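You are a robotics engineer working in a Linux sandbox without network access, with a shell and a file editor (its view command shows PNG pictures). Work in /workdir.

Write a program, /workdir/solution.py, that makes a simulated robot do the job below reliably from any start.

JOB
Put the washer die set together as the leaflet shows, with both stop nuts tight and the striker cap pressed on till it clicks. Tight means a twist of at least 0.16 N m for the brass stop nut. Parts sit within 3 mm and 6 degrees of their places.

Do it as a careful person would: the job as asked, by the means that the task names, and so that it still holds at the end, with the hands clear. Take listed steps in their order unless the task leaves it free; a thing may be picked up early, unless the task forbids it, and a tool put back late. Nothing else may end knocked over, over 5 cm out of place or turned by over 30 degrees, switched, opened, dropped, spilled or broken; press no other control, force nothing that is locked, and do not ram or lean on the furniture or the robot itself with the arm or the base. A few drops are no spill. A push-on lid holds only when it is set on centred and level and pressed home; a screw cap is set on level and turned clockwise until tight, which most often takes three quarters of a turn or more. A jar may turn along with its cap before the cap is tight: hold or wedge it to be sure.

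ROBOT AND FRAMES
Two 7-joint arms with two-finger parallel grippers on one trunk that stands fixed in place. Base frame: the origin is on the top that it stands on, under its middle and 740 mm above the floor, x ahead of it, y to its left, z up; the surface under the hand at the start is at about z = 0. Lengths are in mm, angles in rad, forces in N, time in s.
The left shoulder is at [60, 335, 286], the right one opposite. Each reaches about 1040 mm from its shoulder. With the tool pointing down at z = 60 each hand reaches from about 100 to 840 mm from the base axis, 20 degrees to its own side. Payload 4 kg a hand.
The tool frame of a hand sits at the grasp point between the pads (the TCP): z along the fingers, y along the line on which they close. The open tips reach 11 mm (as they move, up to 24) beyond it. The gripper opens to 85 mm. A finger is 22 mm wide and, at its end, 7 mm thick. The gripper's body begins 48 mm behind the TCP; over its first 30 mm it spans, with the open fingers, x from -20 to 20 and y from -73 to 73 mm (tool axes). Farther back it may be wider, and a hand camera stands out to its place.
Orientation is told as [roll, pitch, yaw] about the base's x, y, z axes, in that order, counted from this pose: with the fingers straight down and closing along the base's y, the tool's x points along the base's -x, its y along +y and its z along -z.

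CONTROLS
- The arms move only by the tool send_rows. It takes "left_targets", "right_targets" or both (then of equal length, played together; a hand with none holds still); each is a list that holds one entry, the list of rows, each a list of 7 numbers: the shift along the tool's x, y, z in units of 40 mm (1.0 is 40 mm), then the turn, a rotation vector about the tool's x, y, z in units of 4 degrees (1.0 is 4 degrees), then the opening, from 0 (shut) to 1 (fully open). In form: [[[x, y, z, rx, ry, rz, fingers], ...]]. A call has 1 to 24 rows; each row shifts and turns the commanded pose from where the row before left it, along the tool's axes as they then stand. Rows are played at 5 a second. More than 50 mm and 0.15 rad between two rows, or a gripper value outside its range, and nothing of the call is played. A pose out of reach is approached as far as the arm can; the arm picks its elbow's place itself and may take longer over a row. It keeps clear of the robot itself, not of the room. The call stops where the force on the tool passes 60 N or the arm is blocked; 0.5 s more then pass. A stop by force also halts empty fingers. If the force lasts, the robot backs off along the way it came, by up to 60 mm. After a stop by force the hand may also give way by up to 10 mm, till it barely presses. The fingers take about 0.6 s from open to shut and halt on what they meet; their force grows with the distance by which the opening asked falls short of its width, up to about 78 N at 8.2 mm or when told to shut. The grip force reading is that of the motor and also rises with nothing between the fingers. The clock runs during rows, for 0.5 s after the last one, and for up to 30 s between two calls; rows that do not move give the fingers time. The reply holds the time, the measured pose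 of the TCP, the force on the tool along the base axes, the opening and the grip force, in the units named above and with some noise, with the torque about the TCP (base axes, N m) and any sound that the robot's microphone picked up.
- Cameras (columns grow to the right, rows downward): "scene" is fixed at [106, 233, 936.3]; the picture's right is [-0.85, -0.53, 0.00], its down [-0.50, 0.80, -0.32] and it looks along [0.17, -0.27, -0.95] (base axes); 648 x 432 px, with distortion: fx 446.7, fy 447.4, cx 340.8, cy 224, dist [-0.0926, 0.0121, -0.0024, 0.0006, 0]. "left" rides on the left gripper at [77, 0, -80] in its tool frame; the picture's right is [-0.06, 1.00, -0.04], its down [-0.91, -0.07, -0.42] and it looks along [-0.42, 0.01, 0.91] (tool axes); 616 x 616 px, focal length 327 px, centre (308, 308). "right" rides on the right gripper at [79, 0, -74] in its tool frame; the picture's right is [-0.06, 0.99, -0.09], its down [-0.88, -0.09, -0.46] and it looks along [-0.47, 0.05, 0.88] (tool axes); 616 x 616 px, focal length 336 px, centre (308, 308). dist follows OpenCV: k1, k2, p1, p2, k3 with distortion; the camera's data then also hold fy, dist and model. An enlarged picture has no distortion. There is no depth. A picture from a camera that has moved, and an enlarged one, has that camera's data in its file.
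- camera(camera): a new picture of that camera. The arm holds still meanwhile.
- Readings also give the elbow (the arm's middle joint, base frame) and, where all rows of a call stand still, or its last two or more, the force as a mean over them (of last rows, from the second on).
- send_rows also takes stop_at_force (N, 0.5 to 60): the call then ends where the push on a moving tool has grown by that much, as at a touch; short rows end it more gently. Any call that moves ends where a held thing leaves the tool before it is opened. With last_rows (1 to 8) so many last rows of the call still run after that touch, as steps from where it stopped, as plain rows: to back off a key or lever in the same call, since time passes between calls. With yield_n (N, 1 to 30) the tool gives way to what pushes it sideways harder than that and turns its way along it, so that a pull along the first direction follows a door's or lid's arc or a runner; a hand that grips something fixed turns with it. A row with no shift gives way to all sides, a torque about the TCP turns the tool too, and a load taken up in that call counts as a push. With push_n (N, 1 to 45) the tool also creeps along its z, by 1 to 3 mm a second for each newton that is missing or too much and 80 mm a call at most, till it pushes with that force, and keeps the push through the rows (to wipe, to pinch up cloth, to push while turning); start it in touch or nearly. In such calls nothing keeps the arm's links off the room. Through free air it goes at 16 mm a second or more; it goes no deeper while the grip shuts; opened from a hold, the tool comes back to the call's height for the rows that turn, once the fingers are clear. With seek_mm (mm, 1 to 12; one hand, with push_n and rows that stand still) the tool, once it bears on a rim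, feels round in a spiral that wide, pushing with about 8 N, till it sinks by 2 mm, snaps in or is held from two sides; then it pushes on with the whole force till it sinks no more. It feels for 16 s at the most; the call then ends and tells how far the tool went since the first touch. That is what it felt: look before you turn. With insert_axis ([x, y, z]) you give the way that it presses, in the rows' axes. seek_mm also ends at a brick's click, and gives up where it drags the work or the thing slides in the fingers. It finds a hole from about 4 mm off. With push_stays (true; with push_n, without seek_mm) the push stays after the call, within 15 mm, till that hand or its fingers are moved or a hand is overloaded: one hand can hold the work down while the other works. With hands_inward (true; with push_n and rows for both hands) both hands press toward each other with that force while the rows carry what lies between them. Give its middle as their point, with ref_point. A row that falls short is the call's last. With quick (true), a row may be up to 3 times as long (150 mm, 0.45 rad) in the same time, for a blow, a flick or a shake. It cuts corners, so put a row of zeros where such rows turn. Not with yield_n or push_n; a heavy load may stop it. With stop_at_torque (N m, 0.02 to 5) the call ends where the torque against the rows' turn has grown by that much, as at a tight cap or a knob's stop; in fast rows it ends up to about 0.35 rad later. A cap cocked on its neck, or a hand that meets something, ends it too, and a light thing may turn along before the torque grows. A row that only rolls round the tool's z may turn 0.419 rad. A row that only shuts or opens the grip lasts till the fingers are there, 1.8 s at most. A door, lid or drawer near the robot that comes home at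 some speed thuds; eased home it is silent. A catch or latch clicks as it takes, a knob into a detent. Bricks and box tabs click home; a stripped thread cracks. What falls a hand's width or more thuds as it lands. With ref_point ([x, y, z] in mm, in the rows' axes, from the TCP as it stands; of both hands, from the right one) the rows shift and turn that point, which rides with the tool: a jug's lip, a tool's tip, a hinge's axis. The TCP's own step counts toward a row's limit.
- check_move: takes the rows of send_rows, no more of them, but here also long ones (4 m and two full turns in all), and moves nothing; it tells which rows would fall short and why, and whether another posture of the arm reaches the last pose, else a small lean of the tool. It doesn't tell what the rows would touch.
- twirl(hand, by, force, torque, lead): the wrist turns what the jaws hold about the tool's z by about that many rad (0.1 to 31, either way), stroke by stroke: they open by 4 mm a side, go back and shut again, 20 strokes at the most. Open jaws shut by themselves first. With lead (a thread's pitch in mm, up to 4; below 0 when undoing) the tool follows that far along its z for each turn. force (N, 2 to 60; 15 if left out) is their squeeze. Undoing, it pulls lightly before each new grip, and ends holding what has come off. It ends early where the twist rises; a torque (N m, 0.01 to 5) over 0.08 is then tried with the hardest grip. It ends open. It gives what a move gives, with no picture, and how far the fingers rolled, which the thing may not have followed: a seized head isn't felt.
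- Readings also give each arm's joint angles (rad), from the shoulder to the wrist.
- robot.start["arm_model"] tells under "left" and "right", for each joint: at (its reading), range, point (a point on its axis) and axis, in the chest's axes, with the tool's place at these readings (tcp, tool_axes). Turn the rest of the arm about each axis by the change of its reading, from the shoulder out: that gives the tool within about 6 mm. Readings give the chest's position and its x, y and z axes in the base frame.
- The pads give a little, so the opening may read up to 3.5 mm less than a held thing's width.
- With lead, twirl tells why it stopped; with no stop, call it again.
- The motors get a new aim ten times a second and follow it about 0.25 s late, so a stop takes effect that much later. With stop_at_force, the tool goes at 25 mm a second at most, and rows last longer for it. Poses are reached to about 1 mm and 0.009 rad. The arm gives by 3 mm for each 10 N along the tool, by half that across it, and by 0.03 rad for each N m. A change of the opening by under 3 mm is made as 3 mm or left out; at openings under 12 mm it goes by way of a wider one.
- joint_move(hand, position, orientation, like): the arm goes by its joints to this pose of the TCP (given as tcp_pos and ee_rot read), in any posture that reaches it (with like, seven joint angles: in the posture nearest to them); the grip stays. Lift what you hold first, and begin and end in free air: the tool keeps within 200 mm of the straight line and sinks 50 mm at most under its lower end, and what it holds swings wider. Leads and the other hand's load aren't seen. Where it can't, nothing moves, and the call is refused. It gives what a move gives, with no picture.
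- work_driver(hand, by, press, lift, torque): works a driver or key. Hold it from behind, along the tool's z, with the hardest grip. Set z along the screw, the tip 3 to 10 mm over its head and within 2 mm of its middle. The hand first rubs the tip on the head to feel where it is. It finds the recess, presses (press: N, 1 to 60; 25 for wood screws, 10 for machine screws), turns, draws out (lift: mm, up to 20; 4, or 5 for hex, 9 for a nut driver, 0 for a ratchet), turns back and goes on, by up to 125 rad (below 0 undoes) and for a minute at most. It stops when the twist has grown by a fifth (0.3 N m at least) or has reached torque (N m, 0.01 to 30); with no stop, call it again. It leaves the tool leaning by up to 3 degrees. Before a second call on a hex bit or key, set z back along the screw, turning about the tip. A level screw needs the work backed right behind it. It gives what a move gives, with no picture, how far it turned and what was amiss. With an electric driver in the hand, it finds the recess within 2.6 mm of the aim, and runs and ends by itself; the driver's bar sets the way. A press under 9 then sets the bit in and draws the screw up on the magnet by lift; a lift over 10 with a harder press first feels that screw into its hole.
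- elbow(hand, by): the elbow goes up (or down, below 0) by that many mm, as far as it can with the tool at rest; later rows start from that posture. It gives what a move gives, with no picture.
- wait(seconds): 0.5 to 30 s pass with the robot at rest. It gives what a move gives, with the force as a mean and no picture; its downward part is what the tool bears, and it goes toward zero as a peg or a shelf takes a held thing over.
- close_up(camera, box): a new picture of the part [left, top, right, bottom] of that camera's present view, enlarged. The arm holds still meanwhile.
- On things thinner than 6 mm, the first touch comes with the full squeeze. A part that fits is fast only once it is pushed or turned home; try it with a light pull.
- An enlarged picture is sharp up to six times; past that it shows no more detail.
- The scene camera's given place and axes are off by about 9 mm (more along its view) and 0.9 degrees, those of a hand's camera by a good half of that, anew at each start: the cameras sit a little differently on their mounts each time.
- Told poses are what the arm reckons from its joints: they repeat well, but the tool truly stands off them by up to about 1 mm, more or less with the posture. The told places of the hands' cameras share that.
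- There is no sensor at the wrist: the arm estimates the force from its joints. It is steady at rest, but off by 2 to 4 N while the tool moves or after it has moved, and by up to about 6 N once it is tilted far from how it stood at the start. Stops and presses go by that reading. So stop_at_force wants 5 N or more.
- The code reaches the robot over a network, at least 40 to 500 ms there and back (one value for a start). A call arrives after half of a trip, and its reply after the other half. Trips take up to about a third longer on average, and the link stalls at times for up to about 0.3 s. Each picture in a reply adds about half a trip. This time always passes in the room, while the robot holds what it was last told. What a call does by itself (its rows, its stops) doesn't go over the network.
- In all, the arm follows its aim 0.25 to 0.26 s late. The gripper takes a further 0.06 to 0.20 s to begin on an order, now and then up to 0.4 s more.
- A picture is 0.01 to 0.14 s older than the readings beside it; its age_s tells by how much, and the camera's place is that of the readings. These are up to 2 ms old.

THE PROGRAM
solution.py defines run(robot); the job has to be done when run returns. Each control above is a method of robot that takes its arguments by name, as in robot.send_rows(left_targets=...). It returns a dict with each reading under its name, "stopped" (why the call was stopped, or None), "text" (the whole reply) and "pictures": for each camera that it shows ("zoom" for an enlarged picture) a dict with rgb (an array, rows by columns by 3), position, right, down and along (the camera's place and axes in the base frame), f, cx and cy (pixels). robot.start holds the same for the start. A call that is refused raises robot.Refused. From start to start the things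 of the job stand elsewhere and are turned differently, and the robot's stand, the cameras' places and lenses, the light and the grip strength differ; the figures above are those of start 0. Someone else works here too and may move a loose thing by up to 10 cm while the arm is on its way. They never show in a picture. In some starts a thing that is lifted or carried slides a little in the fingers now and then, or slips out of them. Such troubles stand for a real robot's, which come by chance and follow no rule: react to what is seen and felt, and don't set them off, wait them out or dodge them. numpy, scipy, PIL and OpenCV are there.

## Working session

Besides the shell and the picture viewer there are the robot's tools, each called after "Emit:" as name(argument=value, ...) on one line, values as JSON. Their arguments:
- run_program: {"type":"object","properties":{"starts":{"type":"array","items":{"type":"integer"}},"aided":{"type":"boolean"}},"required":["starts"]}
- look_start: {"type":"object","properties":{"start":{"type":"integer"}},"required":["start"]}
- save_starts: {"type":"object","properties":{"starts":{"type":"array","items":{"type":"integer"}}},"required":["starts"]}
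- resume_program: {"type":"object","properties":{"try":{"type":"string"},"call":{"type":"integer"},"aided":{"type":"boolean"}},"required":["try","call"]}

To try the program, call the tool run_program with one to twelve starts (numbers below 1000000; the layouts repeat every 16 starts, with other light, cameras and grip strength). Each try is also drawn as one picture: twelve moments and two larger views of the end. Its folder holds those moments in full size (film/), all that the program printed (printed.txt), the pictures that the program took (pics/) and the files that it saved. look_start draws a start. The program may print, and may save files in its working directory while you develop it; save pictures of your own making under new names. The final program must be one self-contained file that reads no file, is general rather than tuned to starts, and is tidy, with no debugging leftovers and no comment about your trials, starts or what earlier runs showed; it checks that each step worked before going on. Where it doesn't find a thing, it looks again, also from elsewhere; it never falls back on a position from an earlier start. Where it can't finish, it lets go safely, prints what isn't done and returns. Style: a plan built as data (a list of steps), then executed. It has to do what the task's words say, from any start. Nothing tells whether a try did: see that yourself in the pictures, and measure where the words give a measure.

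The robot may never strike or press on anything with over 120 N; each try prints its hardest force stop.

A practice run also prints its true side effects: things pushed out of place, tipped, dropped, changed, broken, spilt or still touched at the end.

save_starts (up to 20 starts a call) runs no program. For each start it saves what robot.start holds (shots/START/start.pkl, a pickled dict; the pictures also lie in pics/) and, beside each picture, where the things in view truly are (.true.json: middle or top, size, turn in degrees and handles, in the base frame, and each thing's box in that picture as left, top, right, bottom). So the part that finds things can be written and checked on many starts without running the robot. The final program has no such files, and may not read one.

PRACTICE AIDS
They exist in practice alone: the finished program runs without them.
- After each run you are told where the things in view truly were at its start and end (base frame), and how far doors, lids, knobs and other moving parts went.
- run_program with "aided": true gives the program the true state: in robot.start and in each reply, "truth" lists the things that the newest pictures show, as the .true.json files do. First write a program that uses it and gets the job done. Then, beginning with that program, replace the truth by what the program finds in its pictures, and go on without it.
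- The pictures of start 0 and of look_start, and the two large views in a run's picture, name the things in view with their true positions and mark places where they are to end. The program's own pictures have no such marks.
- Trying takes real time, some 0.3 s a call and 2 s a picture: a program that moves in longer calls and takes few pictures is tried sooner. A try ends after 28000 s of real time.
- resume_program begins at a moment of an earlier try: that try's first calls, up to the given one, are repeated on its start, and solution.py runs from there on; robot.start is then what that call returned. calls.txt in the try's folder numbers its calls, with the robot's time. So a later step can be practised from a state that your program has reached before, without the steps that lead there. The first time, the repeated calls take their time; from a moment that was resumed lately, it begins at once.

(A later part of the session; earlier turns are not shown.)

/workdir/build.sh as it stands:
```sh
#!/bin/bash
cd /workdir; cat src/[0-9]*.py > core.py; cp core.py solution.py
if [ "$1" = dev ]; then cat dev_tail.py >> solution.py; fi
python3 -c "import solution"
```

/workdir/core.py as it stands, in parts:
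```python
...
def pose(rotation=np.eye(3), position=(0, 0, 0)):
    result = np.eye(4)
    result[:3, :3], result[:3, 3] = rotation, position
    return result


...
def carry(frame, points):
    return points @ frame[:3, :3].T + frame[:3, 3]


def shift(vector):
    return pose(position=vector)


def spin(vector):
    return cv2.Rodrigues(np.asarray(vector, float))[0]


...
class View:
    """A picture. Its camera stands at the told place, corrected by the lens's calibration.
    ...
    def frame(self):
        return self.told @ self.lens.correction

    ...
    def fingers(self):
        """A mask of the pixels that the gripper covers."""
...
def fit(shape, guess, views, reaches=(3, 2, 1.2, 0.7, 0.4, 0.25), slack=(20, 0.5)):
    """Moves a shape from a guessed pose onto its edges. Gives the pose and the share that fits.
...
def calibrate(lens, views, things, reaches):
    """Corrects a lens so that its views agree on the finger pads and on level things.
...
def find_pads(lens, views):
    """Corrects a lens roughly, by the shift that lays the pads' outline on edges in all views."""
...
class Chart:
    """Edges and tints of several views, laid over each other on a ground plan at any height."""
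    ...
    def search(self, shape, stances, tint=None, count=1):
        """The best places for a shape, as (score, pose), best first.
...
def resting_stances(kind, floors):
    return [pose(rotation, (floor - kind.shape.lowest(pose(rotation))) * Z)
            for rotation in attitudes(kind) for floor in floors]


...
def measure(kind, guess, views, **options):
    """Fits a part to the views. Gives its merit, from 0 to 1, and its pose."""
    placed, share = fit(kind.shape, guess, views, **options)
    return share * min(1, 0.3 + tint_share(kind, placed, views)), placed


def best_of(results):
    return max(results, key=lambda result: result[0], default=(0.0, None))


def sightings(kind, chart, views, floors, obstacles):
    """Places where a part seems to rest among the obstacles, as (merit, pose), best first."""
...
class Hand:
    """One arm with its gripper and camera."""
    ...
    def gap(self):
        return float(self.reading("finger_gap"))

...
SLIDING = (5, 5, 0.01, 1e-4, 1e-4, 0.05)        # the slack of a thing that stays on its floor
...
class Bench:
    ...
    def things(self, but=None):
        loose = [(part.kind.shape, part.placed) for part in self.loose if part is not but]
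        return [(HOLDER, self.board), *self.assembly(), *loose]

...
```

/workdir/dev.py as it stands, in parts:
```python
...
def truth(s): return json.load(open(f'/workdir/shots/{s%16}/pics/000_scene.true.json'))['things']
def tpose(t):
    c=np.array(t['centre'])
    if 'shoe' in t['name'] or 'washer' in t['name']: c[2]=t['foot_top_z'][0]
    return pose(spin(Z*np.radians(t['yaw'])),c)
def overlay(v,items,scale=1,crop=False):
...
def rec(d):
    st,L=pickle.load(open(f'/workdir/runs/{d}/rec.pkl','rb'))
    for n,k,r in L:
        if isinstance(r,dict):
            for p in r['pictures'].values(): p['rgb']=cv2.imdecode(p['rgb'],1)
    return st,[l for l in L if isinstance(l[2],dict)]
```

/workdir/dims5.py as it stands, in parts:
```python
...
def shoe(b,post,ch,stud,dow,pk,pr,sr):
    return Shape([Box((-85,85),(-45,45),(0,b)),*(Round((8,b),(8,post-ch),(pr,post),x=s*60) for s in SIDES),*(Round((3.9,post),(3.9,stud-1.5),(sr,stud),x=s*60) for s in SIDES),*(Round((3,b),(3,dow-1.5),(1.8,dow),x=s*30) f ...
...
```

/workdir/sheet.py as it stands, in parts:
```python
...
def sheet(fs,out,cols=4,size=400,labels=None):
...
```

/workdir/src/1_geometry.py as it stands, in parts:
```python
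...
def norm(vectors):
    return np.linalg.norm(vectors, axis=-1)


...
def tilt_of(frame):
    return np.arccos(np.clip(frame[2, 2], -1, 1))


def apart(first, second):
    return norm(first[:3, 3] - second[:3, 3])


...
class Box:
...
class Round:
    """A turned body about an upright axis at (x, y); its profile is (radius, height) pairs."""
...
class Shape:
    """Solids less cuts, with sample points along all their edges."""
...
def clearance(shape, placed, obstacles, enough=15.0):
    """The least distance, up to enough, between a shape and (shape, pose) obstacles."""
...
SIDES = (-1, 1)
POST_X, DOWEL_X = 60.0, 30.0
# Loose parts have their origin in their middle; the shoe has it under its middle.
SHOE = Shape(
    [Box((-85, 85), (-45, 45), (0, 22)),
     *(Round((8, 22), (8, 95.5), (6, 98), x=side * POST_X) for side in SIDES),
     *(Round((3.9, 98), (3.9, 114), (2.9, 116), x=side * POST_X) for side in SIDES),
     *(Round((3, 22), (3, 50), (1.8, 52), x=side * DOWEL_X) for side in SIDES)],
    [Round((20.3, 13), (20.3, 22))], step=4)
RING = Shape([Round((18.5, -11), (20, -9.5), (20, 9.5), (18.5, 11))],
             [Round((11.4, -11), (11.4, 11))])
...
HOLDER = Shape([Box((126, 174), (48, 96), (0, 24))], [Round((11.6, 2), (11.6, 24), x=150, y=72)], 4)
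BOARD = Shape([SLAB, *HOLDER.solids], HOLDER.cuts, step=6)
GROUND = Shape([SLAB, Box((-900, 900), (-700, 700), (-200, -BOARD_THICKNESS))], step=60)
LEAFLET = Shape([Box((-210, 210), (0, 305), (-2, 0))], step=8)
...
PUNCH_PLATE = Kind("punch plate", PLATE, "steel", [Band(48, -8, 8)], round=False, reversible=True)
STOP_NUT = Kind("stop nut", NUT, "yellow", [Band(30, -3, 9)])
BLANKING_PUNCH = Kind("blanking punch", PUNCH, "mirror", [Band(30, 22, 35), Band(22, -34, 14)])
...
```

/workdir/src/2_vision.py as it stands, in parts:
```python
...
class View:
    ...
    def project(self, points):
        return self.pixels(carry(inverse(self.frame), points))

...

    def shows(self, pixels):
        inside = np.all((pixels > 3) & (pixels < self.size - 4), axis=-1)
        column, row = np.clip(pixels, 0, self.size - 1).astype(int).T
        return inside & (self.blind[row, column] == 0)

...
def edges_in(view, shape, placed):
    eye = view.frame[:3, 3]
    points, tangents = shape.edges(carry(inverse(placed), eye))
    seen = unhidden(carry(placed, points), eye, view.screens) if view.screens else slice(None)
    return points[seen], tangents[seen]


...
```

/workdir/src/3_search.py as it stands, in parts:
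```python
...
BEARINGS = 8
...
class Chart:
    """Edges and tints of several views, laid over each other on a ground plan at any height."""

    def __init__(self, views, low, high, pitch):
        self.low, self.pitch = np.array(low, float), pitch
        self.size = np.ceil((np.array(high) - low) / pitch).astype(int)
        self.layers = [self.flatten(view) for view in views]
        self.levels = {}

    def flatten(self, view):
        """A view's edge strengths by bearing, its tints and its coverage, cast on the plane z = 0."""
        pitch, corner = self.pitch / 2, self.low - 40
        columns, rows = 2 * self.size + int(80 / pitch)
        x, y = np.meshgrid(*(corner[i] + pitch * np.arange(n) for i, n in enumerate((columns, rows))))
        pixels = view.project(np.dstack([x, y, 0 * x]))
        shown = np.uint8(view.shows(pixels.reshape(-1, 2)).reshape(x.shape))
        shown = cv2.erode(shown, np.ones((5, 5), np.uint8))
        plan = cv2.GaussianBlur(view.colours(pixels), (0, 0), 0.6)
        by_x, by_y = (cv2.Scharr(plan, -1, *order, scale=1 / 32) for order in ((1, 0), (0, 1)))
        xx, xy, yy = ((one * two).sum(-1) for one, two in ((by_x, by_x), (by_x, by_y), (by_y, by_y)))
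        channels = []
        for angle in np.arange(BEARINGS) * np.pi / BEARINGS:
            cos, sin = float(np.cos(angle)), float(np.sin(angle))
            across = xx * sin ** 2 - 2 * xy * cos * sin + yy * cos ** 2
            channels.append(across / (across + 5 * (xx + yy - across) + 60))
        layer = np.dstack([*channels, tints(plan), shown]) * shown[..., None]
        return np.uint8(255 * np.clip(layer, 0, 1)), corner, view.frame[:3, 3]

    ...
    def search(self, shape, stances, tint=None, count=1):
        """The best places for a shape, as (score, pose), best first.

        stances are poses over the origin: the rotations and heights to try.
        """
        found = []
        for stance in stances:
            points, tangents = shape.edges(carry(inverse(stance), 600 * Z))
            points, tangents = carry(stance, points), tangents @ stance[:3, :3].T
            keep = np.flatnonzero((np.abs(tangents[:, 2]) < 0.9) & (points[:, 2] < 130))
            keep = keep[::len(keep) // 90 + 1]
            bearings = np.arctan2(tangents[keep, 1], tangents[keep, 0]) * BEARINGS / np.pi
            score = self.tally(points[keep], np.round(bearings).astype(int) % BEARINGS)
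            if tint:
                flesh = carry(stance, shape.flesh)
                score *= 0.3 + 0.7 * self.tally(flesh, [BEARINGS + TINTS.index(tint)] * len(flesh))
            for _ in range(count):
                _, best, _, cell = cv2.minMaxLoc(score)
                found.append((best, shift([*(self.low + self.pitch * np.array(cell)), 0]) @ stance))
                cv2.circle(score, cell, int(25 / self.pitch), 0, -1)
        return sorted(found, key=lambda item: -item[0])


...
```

```bash
cd /workdir && python3 - <<'EOF'
p='src/1_geometry.py'; s=open(p).read()
a=s.index('SHOE = Shape('); b=s.index('RING = ')
s=s[:a]+'''SHOE = Shape(
    [Box((-85, 85), (-45, 45), (0, 23.5)),
     *(Round((8, 23.5), (8, 97), (6, 99.5), x=side * POST_X) for side in SIDES),
     *(Round((3.9, 99.5), (3.9, 114.8), (2.9, 116.3), x=side * POST_X) for side in SIDES),
     *(Round((3, 23.5), (3, 52.5), (1.8, 54), x=side * DOWEL_X) for side in SIDES)],
    [Round((20.3, 13.5), (20.3, 23.5))], step=4)
'''+s[b:]
open(p,'w').write(s)
EOF
./build.sh dev; python3 t_cal.py > /dev/null; cat > t_dbg.py <<'EOF'
from dev import *
cal=pickle.load(open('tmp/cal7.pkl','rb')); ims=[]; lab=[]
for s,kind in ((6,PUNCH_PLATE),(11,BLANKING_PUNCH),(13,STOP_NUT)):
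    st,L=pickle.load(open(f'runs/007_start{s}/log.pkl','rb')); R=types.SimpleNamespace(start=st)
    H={n:Hand(R,n) for n in ('left','right')}
    H['left'].lens.correction,H['right'].lens.correction,board,shoe,lf=cal[s]; board[2,3]=shoe[2,3]
    V=[View(p,H[h].lens,g) for h,p,g in L]
    board,_=fit(BOARD,board,V,(3,2,1),SLIDING)
    C=Chart(V,(40,board[1,3]-480),(660,board[1,3]+480),2)
    obs=[(GROUND,board),(HOLDER,board),(SHOE,shoe),(LEAFLET,lf)]
    t=max((t for t in truth(s) if kind.name in t['name']),key=lambda t:t['tilt'])
    F=C.search(kind.shape,resting_stances(kind,[board[2,3],board[2,3]-12]),kind.tint,4)
    print(s,len(F),'top',[(round(a,2),b[:2,3].astype(int).tolist()) for a,b in F[:40:8]])
    for i,(a,b) in [(i,f) for i,f in enumerate(F) if apart(f[1],tpose(t))<12][:3]:
        m,p=measure(kind,b,V,reaches=(2.5,1.5,.8),slack=(4,.2))
        print('  ',i,'%.2f'%a,'clear %.1f'%clearance(kind.shape,b,obs),'t%.0f'%np.degrees(tilt_of(b)),'-> %.2f e%.1f t%.0f'%(m,apart(p,tpose(t)),np.degrees(tilt_of(p))),[round(clearance(kind.shape,p,[o]),1) for o in obs])
    for m,p in sightings(kind,C,V,[board[2,3],board[2,3]-12],obs)[:3]:
        v=min(V,key=lambda v:norm(v.frame[:2,3]-p[:2,3])); ims.append(overlay(v,[(kind.shape,p)],4,True)); lab.append('%d %.2f'%(s,m))
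sheet.sheet(ims,'tmp/a.png',9,200,lab)
EOF
python3 t_dbg.py
```

```text
6 4096 top [(0.66, [324, 61]), (0.62, [578, -30]), (0.59, [556, -56]), (0.53, [324, 87]), (0.51, [574, -14])]
   116 0.40 clear -6.9 t45 -> 0.29 e7.4 t40 [np.float64(-6.1), 15.0, 15.0, 15.0]
   145 0.38 clear -6.4 t45 -> 0.24 e5.4 t36 [np.float64(-7.4), 15.0, 15.0, 15.0]
   148 0.38 clear -7.4 t22 -> 0.29 e6.7 t29 [np.float64(-11.3), 15.0, 15.0, 15.0]
11 1416 top [(0.53, [306, 104]), (0.43, [316, 94]), (0.42, [562, -219]), (0.38, [314, 110]), (0.37, [582, -219])]
   136 0.31 clear -2.6 t68 -> 0.33 e9.2 t62 [np.float64(-5.7), 15.0, 15.0, np.float64(13.8)]
   222 0.29 clear -1.5 t68 -> 0.37 e3.1 t63 [np.float64(-6.9), 15.0, 15.0, np.float64(11.9)]
   387 0.27 clear -1.5 t68 -> 0.35 e4.5 t64 [np.float64(-5.0), 15.0, 15.0, np.float64(13.1)]
13 656 top [(0.47, [178, -179]), (0.36, [176, -183]), (0.34, [186, -291]), (0.32, [174, -181]), (0.31, [176, -179])]
   2 0.40 clear -0.0 t45 -> 0.42 e2.3 t47 [np.float64(-1.4), 15.0, 15.0, 15.0]
   9 0.36 clear -0.0 t45 -> 0.43 e2.3 t47 [np.float64(-1.4), 15.0, 15.0, 15.0]
   13 0.35 clear -0.0 t135 -> 0.32 e5.3 t123 [np.float64(-7.2), 15.0, 15.0, 15.0]
```

View /workdir/tmp/a.png

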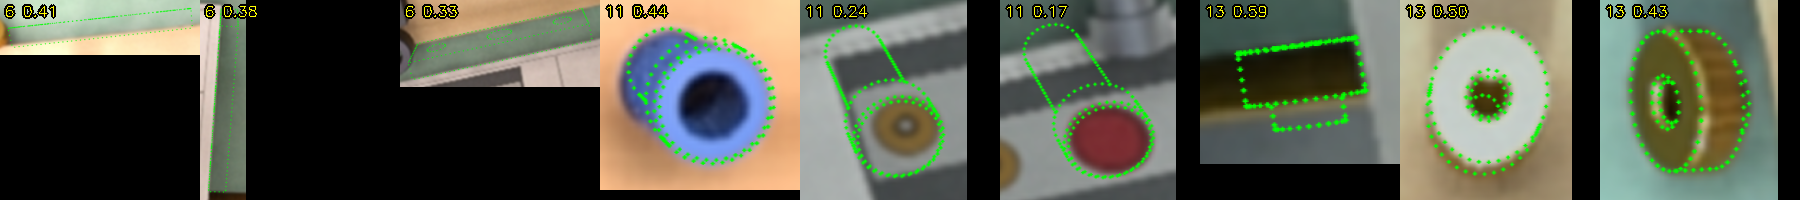

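```bash
cd /workdir && python3 - <<'EOF'
p='src/3_search.py'; s=open(p).read()
s=s.replace('''    """Edges and tints of several views, laid over each other on a ground plan at any height."""

    def __init__(self, views, low, high, pitch):
        self.low, self.pitch = np.array(low, float), pitch
        self.size = np.ceil((np.array(high) - low) / pitch).astype(int)
        self.layers = [self.flatten(view) for view in views]
        self.levels = {}

    def flatten(self, view):
''','''    """Edges and tints of several views, laid over each other on a ground plan at any height.

    The edges of the known (shape, pose) things are left out.
    """

    def __init__(self, views, low, high, pitch, known=()):
        self.low, self.pitch = np.array(low, float), pitch
        self.size = np.ceil((np.array(high) - low) / pitch).astype(int)
        self.layers = [self.flatten(view, known) for view in views]
        self.levels = {}
        self.vacant = np.ones(self.size[::-1], np.uint8)

    def occupy(self, shape, placed):
        """Leaves the ground that a thing stands on out of later searches."""
        cells = np.int32((carry(placed, shape.points)[:, :2] - self.low) / self.pitch)
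        cv2.fillConvexPoly(self.vacant, cv2.convexHull(cells), 0)

    def flatten(self, view, known):
''')
s=s.replace('''        channels = []
        for angle''','''        fresh = cv2.remap(view.unexplained(known), np.float32(pixels), None, cv2.INTER_NEAREST)
        channels = []
        for angle''')
s=s.replace("channels.append(across / (across","channels.append(fresh * across / (across")
s=s.replace('''np.round(bearings).astype(int) % BEARINGS)
''','''np.round(bearings).astype(int) % BEARINGS) * self.vacant
''')
open(p,'w').write(s)
p='src/2_vision.py'; s=open(p).read()
s=s.replace('''    def shows(self, pixels):''','''    def unexplained(self, things):
        """A mask of the pixels that lie off the edges of (shape, pose) things."""
        mask = np.ones(self.image.shape[:2], np.uint8)
        for shape, placed in things:
            points, tangents = edges_in(self, shape, placed)
            dashes = np.stack([self.project(carry(placed, points + 4 * side * tangents))
                               for side in SIDES], 1)
            cv2.polylines(mask, np.int32(np.round(dashes)), False, 0, int(self.focal / 120) + 1)
        return mask

    def shows(self, pixels):''')
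open(p,'w').write(s)
s=open('t_dbg.py').read()
s=s.replace("board[1,3]+480),2)","board[1,3]+480),2,[(BOARD,board),(SHOE,shoe),(LEAFLET,lf)]); [C.occupy(*o) for o in ((SHOE,shoe),(LEAFLET,lf),(HOLDER,board))]")
open('t_dbg.py','w').write(s)
EOF
./build.sh dev; python3 t_dbg.py | sed 's/np.float64//g'
```

```text
6 4096 top [(0.58, [510, -62]), (0.51, [622, 435]), (0.48, [494, -46]), (0.44, [502, -50]), (0.43, [636, 389])]
   54 0.38 clear -6.9 t45 -> 0.29 e7.4 t40 [(-6.1), 15.0, 15.0, 15.0]
   69 0.36 clear -6.4 t45 -> 0.24 e5.4 t36 [(-7.4), 15.0, 15.0, 15.0]
   72 0.36 clear -7.4 t22 -> 0.29 e6.2 t29 [(-11.1), 15.0, 15.0, 15.0]
11 1416 top [(0.53, [306, 104]), (0.42, [298, 112]), (0.38, [314, 110]), (0.35, [552, -229]), (0.34, [308, 92])]
   635 0.21 clear 0.4 t88 -> 0.22 e8.9 t86 [(-0.6), 15.0, 15.0, (9.9)]
   809 0.20 clear 0.0 t68 -> 0.21 e8.2 t76 [(3.2), 15.0, 15.0, (4.6)]
   1186 0.18 clear 0.6 t88 -> 0.19 e9.9 t90 [(-0.8), 15.0, 15.0, (11.4)]
13 656 top [(0.47, [178, -179]), (0.36, [176, -183]), (0.33, [178, -177]), (0.32, [186, -291]), (0.31, [184, -291])]
   2 0.40 clear -0.0 t45 -> 0.42 e2.3 t47 [(-1.4), 15.0, 15.0, 15.0]
   9 0.36 clear -0.0 t45 -> 0.43 e2.3 t47 [(-1.4), 15.0, 15.0, 15.0]
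   13 0.35 clear -0.0 t135 -> 0.32 e5.3 t123 [(-7.2), 15.0, 15.0, 15.0]
```

```bash
cd /workdir && cat > t_dbg2.py <<'EOF'
from dev import *
cal=pickle.load(open('tmp/cal7.pkl','rb')); ims=[]; lab=[]
for s,kind in ((6,PUNCH_PLATE),(11,BLANKING_PUNCH)):
    st,L=pickle.load(open(f'runs/007_start{s}/log.pkl','rb')); R=types.SimpleNamespace(start=st)
    H={n:Hand(R,n) for n in ('left','right')}
    H['left'].lens.correction,H['right'].lens.correction,board,shoe,lf=cal[s]
    V=[View(p,H[h].lens,g) for h,p,g in L]
    t=max((t for t in truth(s) if kind.name in t['name']),key=lambda t:t['tilt']); print({k:v for k,v in t.items() if k not in('box','handles')}, shoe[2,3],board[2,3])
    m,p=best_of(measure(kind,pose(spin(np.radians(y)*Z)@spin(np.radians(t['tilt'])*X),t['centre']),V,reaches=(1.5,.8),slack=(1,.03)) for y in range(0,360,6))
    print(m,p[:3,3],np.degrees(tilt_of(p)),p[:3,2],clearance(kind.shape,p,[(GROUND,board)]))
    for v in V:
        if v.shows(v.project(p[None,:3,3]))[0]: ims.append(overlay(v,[(kind.shape,p)],5,True))
sheet.sheet(ims,'tmp/a.png',7,270)
EOF
python3 t_dbg2.py
```

```text
{'name': 'punch plate', 'centre': [222.0, 302.0, 13.0], 'size': [164.0, 48.0, 16.0], 'yaw': -171.0, 'tilt': 23, 'foot_top_z': [-5.0, 32.0]} 6.27741059566564 5.869650669268188
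0.5736225111169834 [222.53 301.96  13.32] 24.66804669040418 [-0.05  0.41  0.91] 0.6828264140633138
{'name': 'blanking punch', 'centre': [520.0, -145.0, 7.0], 'size': [30.0, 30.0, 72.0], 'yaw': 89.0, 'tilt': 82, 'foot_top_z': [-16.0, 31.0]} 3.646521966538214 2.3461580616791817
0.2840085653692926 [ 519.94 -144.11    8.36] 79.12974278591395 [ 0.98 -0.07  0.19] -0.6178868274610068
```

View /workdir/tmp/a.png

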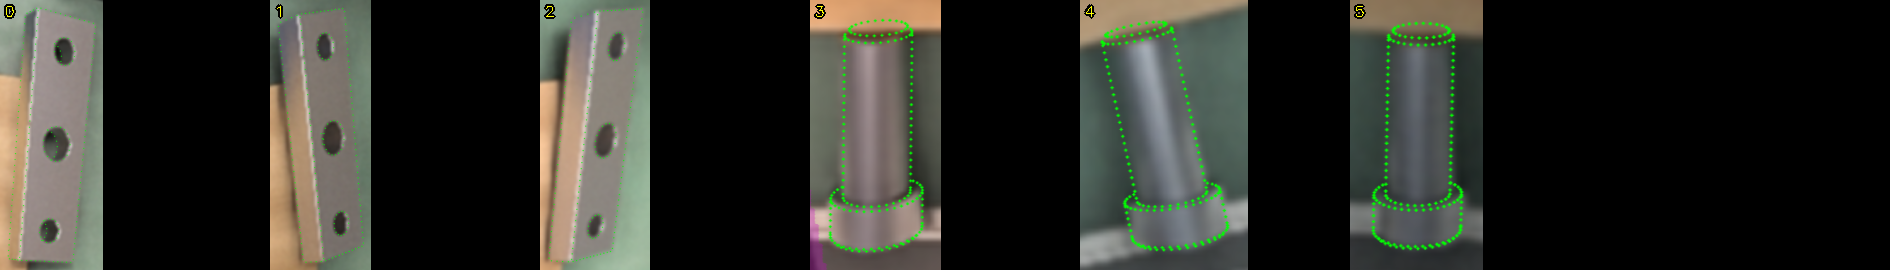

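```bash
cd /workdir && cat >> dev.py <<'EOF'
def recviews(d,s):
    """calibrated views of a recorded run: list of (call number, hand, View)"""
    st,L=rec(d); R=types.SimpleNamespace(start=st); T={t['name']:tpose(t) for t in truth(s)}
    H={n:Hand(R,n) for n in ('left','right')}; gap={'left':85.2,'right':85.2}; V=[]
    for i,(c,k,r) in enumerate(L):
        for n in gap: gap[n]=r.get(n+'_finger_gap',gap[n])
        if 'camera' in k: V.append((i+1,k['camera'],View(list(r['pictures'].values())[0],H[k['camera']].lens,gap[k['camera']])))
    for n in H:
        W=[v for i,h,v in V if h==n][:5]; find_pads(H[n].lens,W[:2]); shoe,=calibrate(H[n].lens,W,[(SHOE,T['die shoe'])],(4,3,2,1.2,.7,.4,.25))
    for i,h,v in V: v.blind=v.fingers()
    return V,shoe,H
EOF
cat > dims6.py <<'EOF'
from dev import *
V,shoe,H=recviews('009_start2',2); D={i:v for i,h,v in V}; print(shoe[:3,3],[(i,h[0]) for i,h,v in V if i>170])
def near(p,lo,hi): return [v for i,h,v in V if lo<i<hi and v.focal>700 and norm(v.project(np.array([p]))[0]-308)<60]
def opt(make,P,sets,steps):
    P=np.array(P,float)
    def score(P):
        S=make(*P); r=[fit(S,g,vs,(1.2,.7,.4,.25),(3,.01)) for g,vs in sets]; return np.mean([q for p,q in r]),[p[:3,3] for p,q in r]
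    best,ps=score(P); print(best,ps)
    for step in steps:
        for i in range(len(P)):
            for sg in (1,-1):
                ok=False
                while True:
                    Q=P.copy(); Q[i]+=sg*step; v,p=score(Q)
                    if v>best: best,P,ok,ps=v,Q,True,p
                    else: break
                if ok: break
    print(P,best,ps)
a,b=(330,-237,19.5),(177,-222,7.5)
opt(lambda r,lo,rc,d,rb:Shape([Round((8.5,-9),(8.5,lo)),Round((r,lo),(r,9))],[Round((rc,-9),(rb,d-9),(rb,9-d),(rc,9))]),[14.4,-3,5.5,1.3,4.3],[(shift(a),near(a,30,80)+[D[176]]),(shift(b),near(b,30,80)+[D[198]])],(.4,.2))
a,b=(306,284,40),(213,-123,40)
opt(lambda r,rb,h:Shape([Round((r,-h),(r,h))],[Round((rb,-h),(rb,h))]),[14.5,9,30],[(shift(a),near(a,30,80)+[D[114]]),(shift(b),near(b,30,80)+[D[136]])],(.4,.2))
EOF
python3 dims6.py
```

```text
[358.02  23.35  10.02] [(172, 'r'), (176, 'r'), (183, 'r'), (184, 'r'), (193, 'r'), (198, 'l'), (205, 'l'), (206, 'l'), (215, 'l'), (220, 'r')]
0.6109039404450759 [array([ 329.67, -237.13,   19.11]), array([ 176.71, -221.88,    7.27])]
[14.4 -5.   5.5  1.1  4.3] 0.6336853420373936 [array([ 329.65, -237.16,   19.14]), array([ 176.68, -221.86,    7.29])]
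0.6425561820200694 [array([305.85, 284.34,  39.96]), array([ 212.12, -123.13,   39.44])]
[14.5  9.2 29.8] 0.6677280018554332 [array([305.88, 284.37,  40.14]), array([ 212.1 , -123.13,   39.64])]
```

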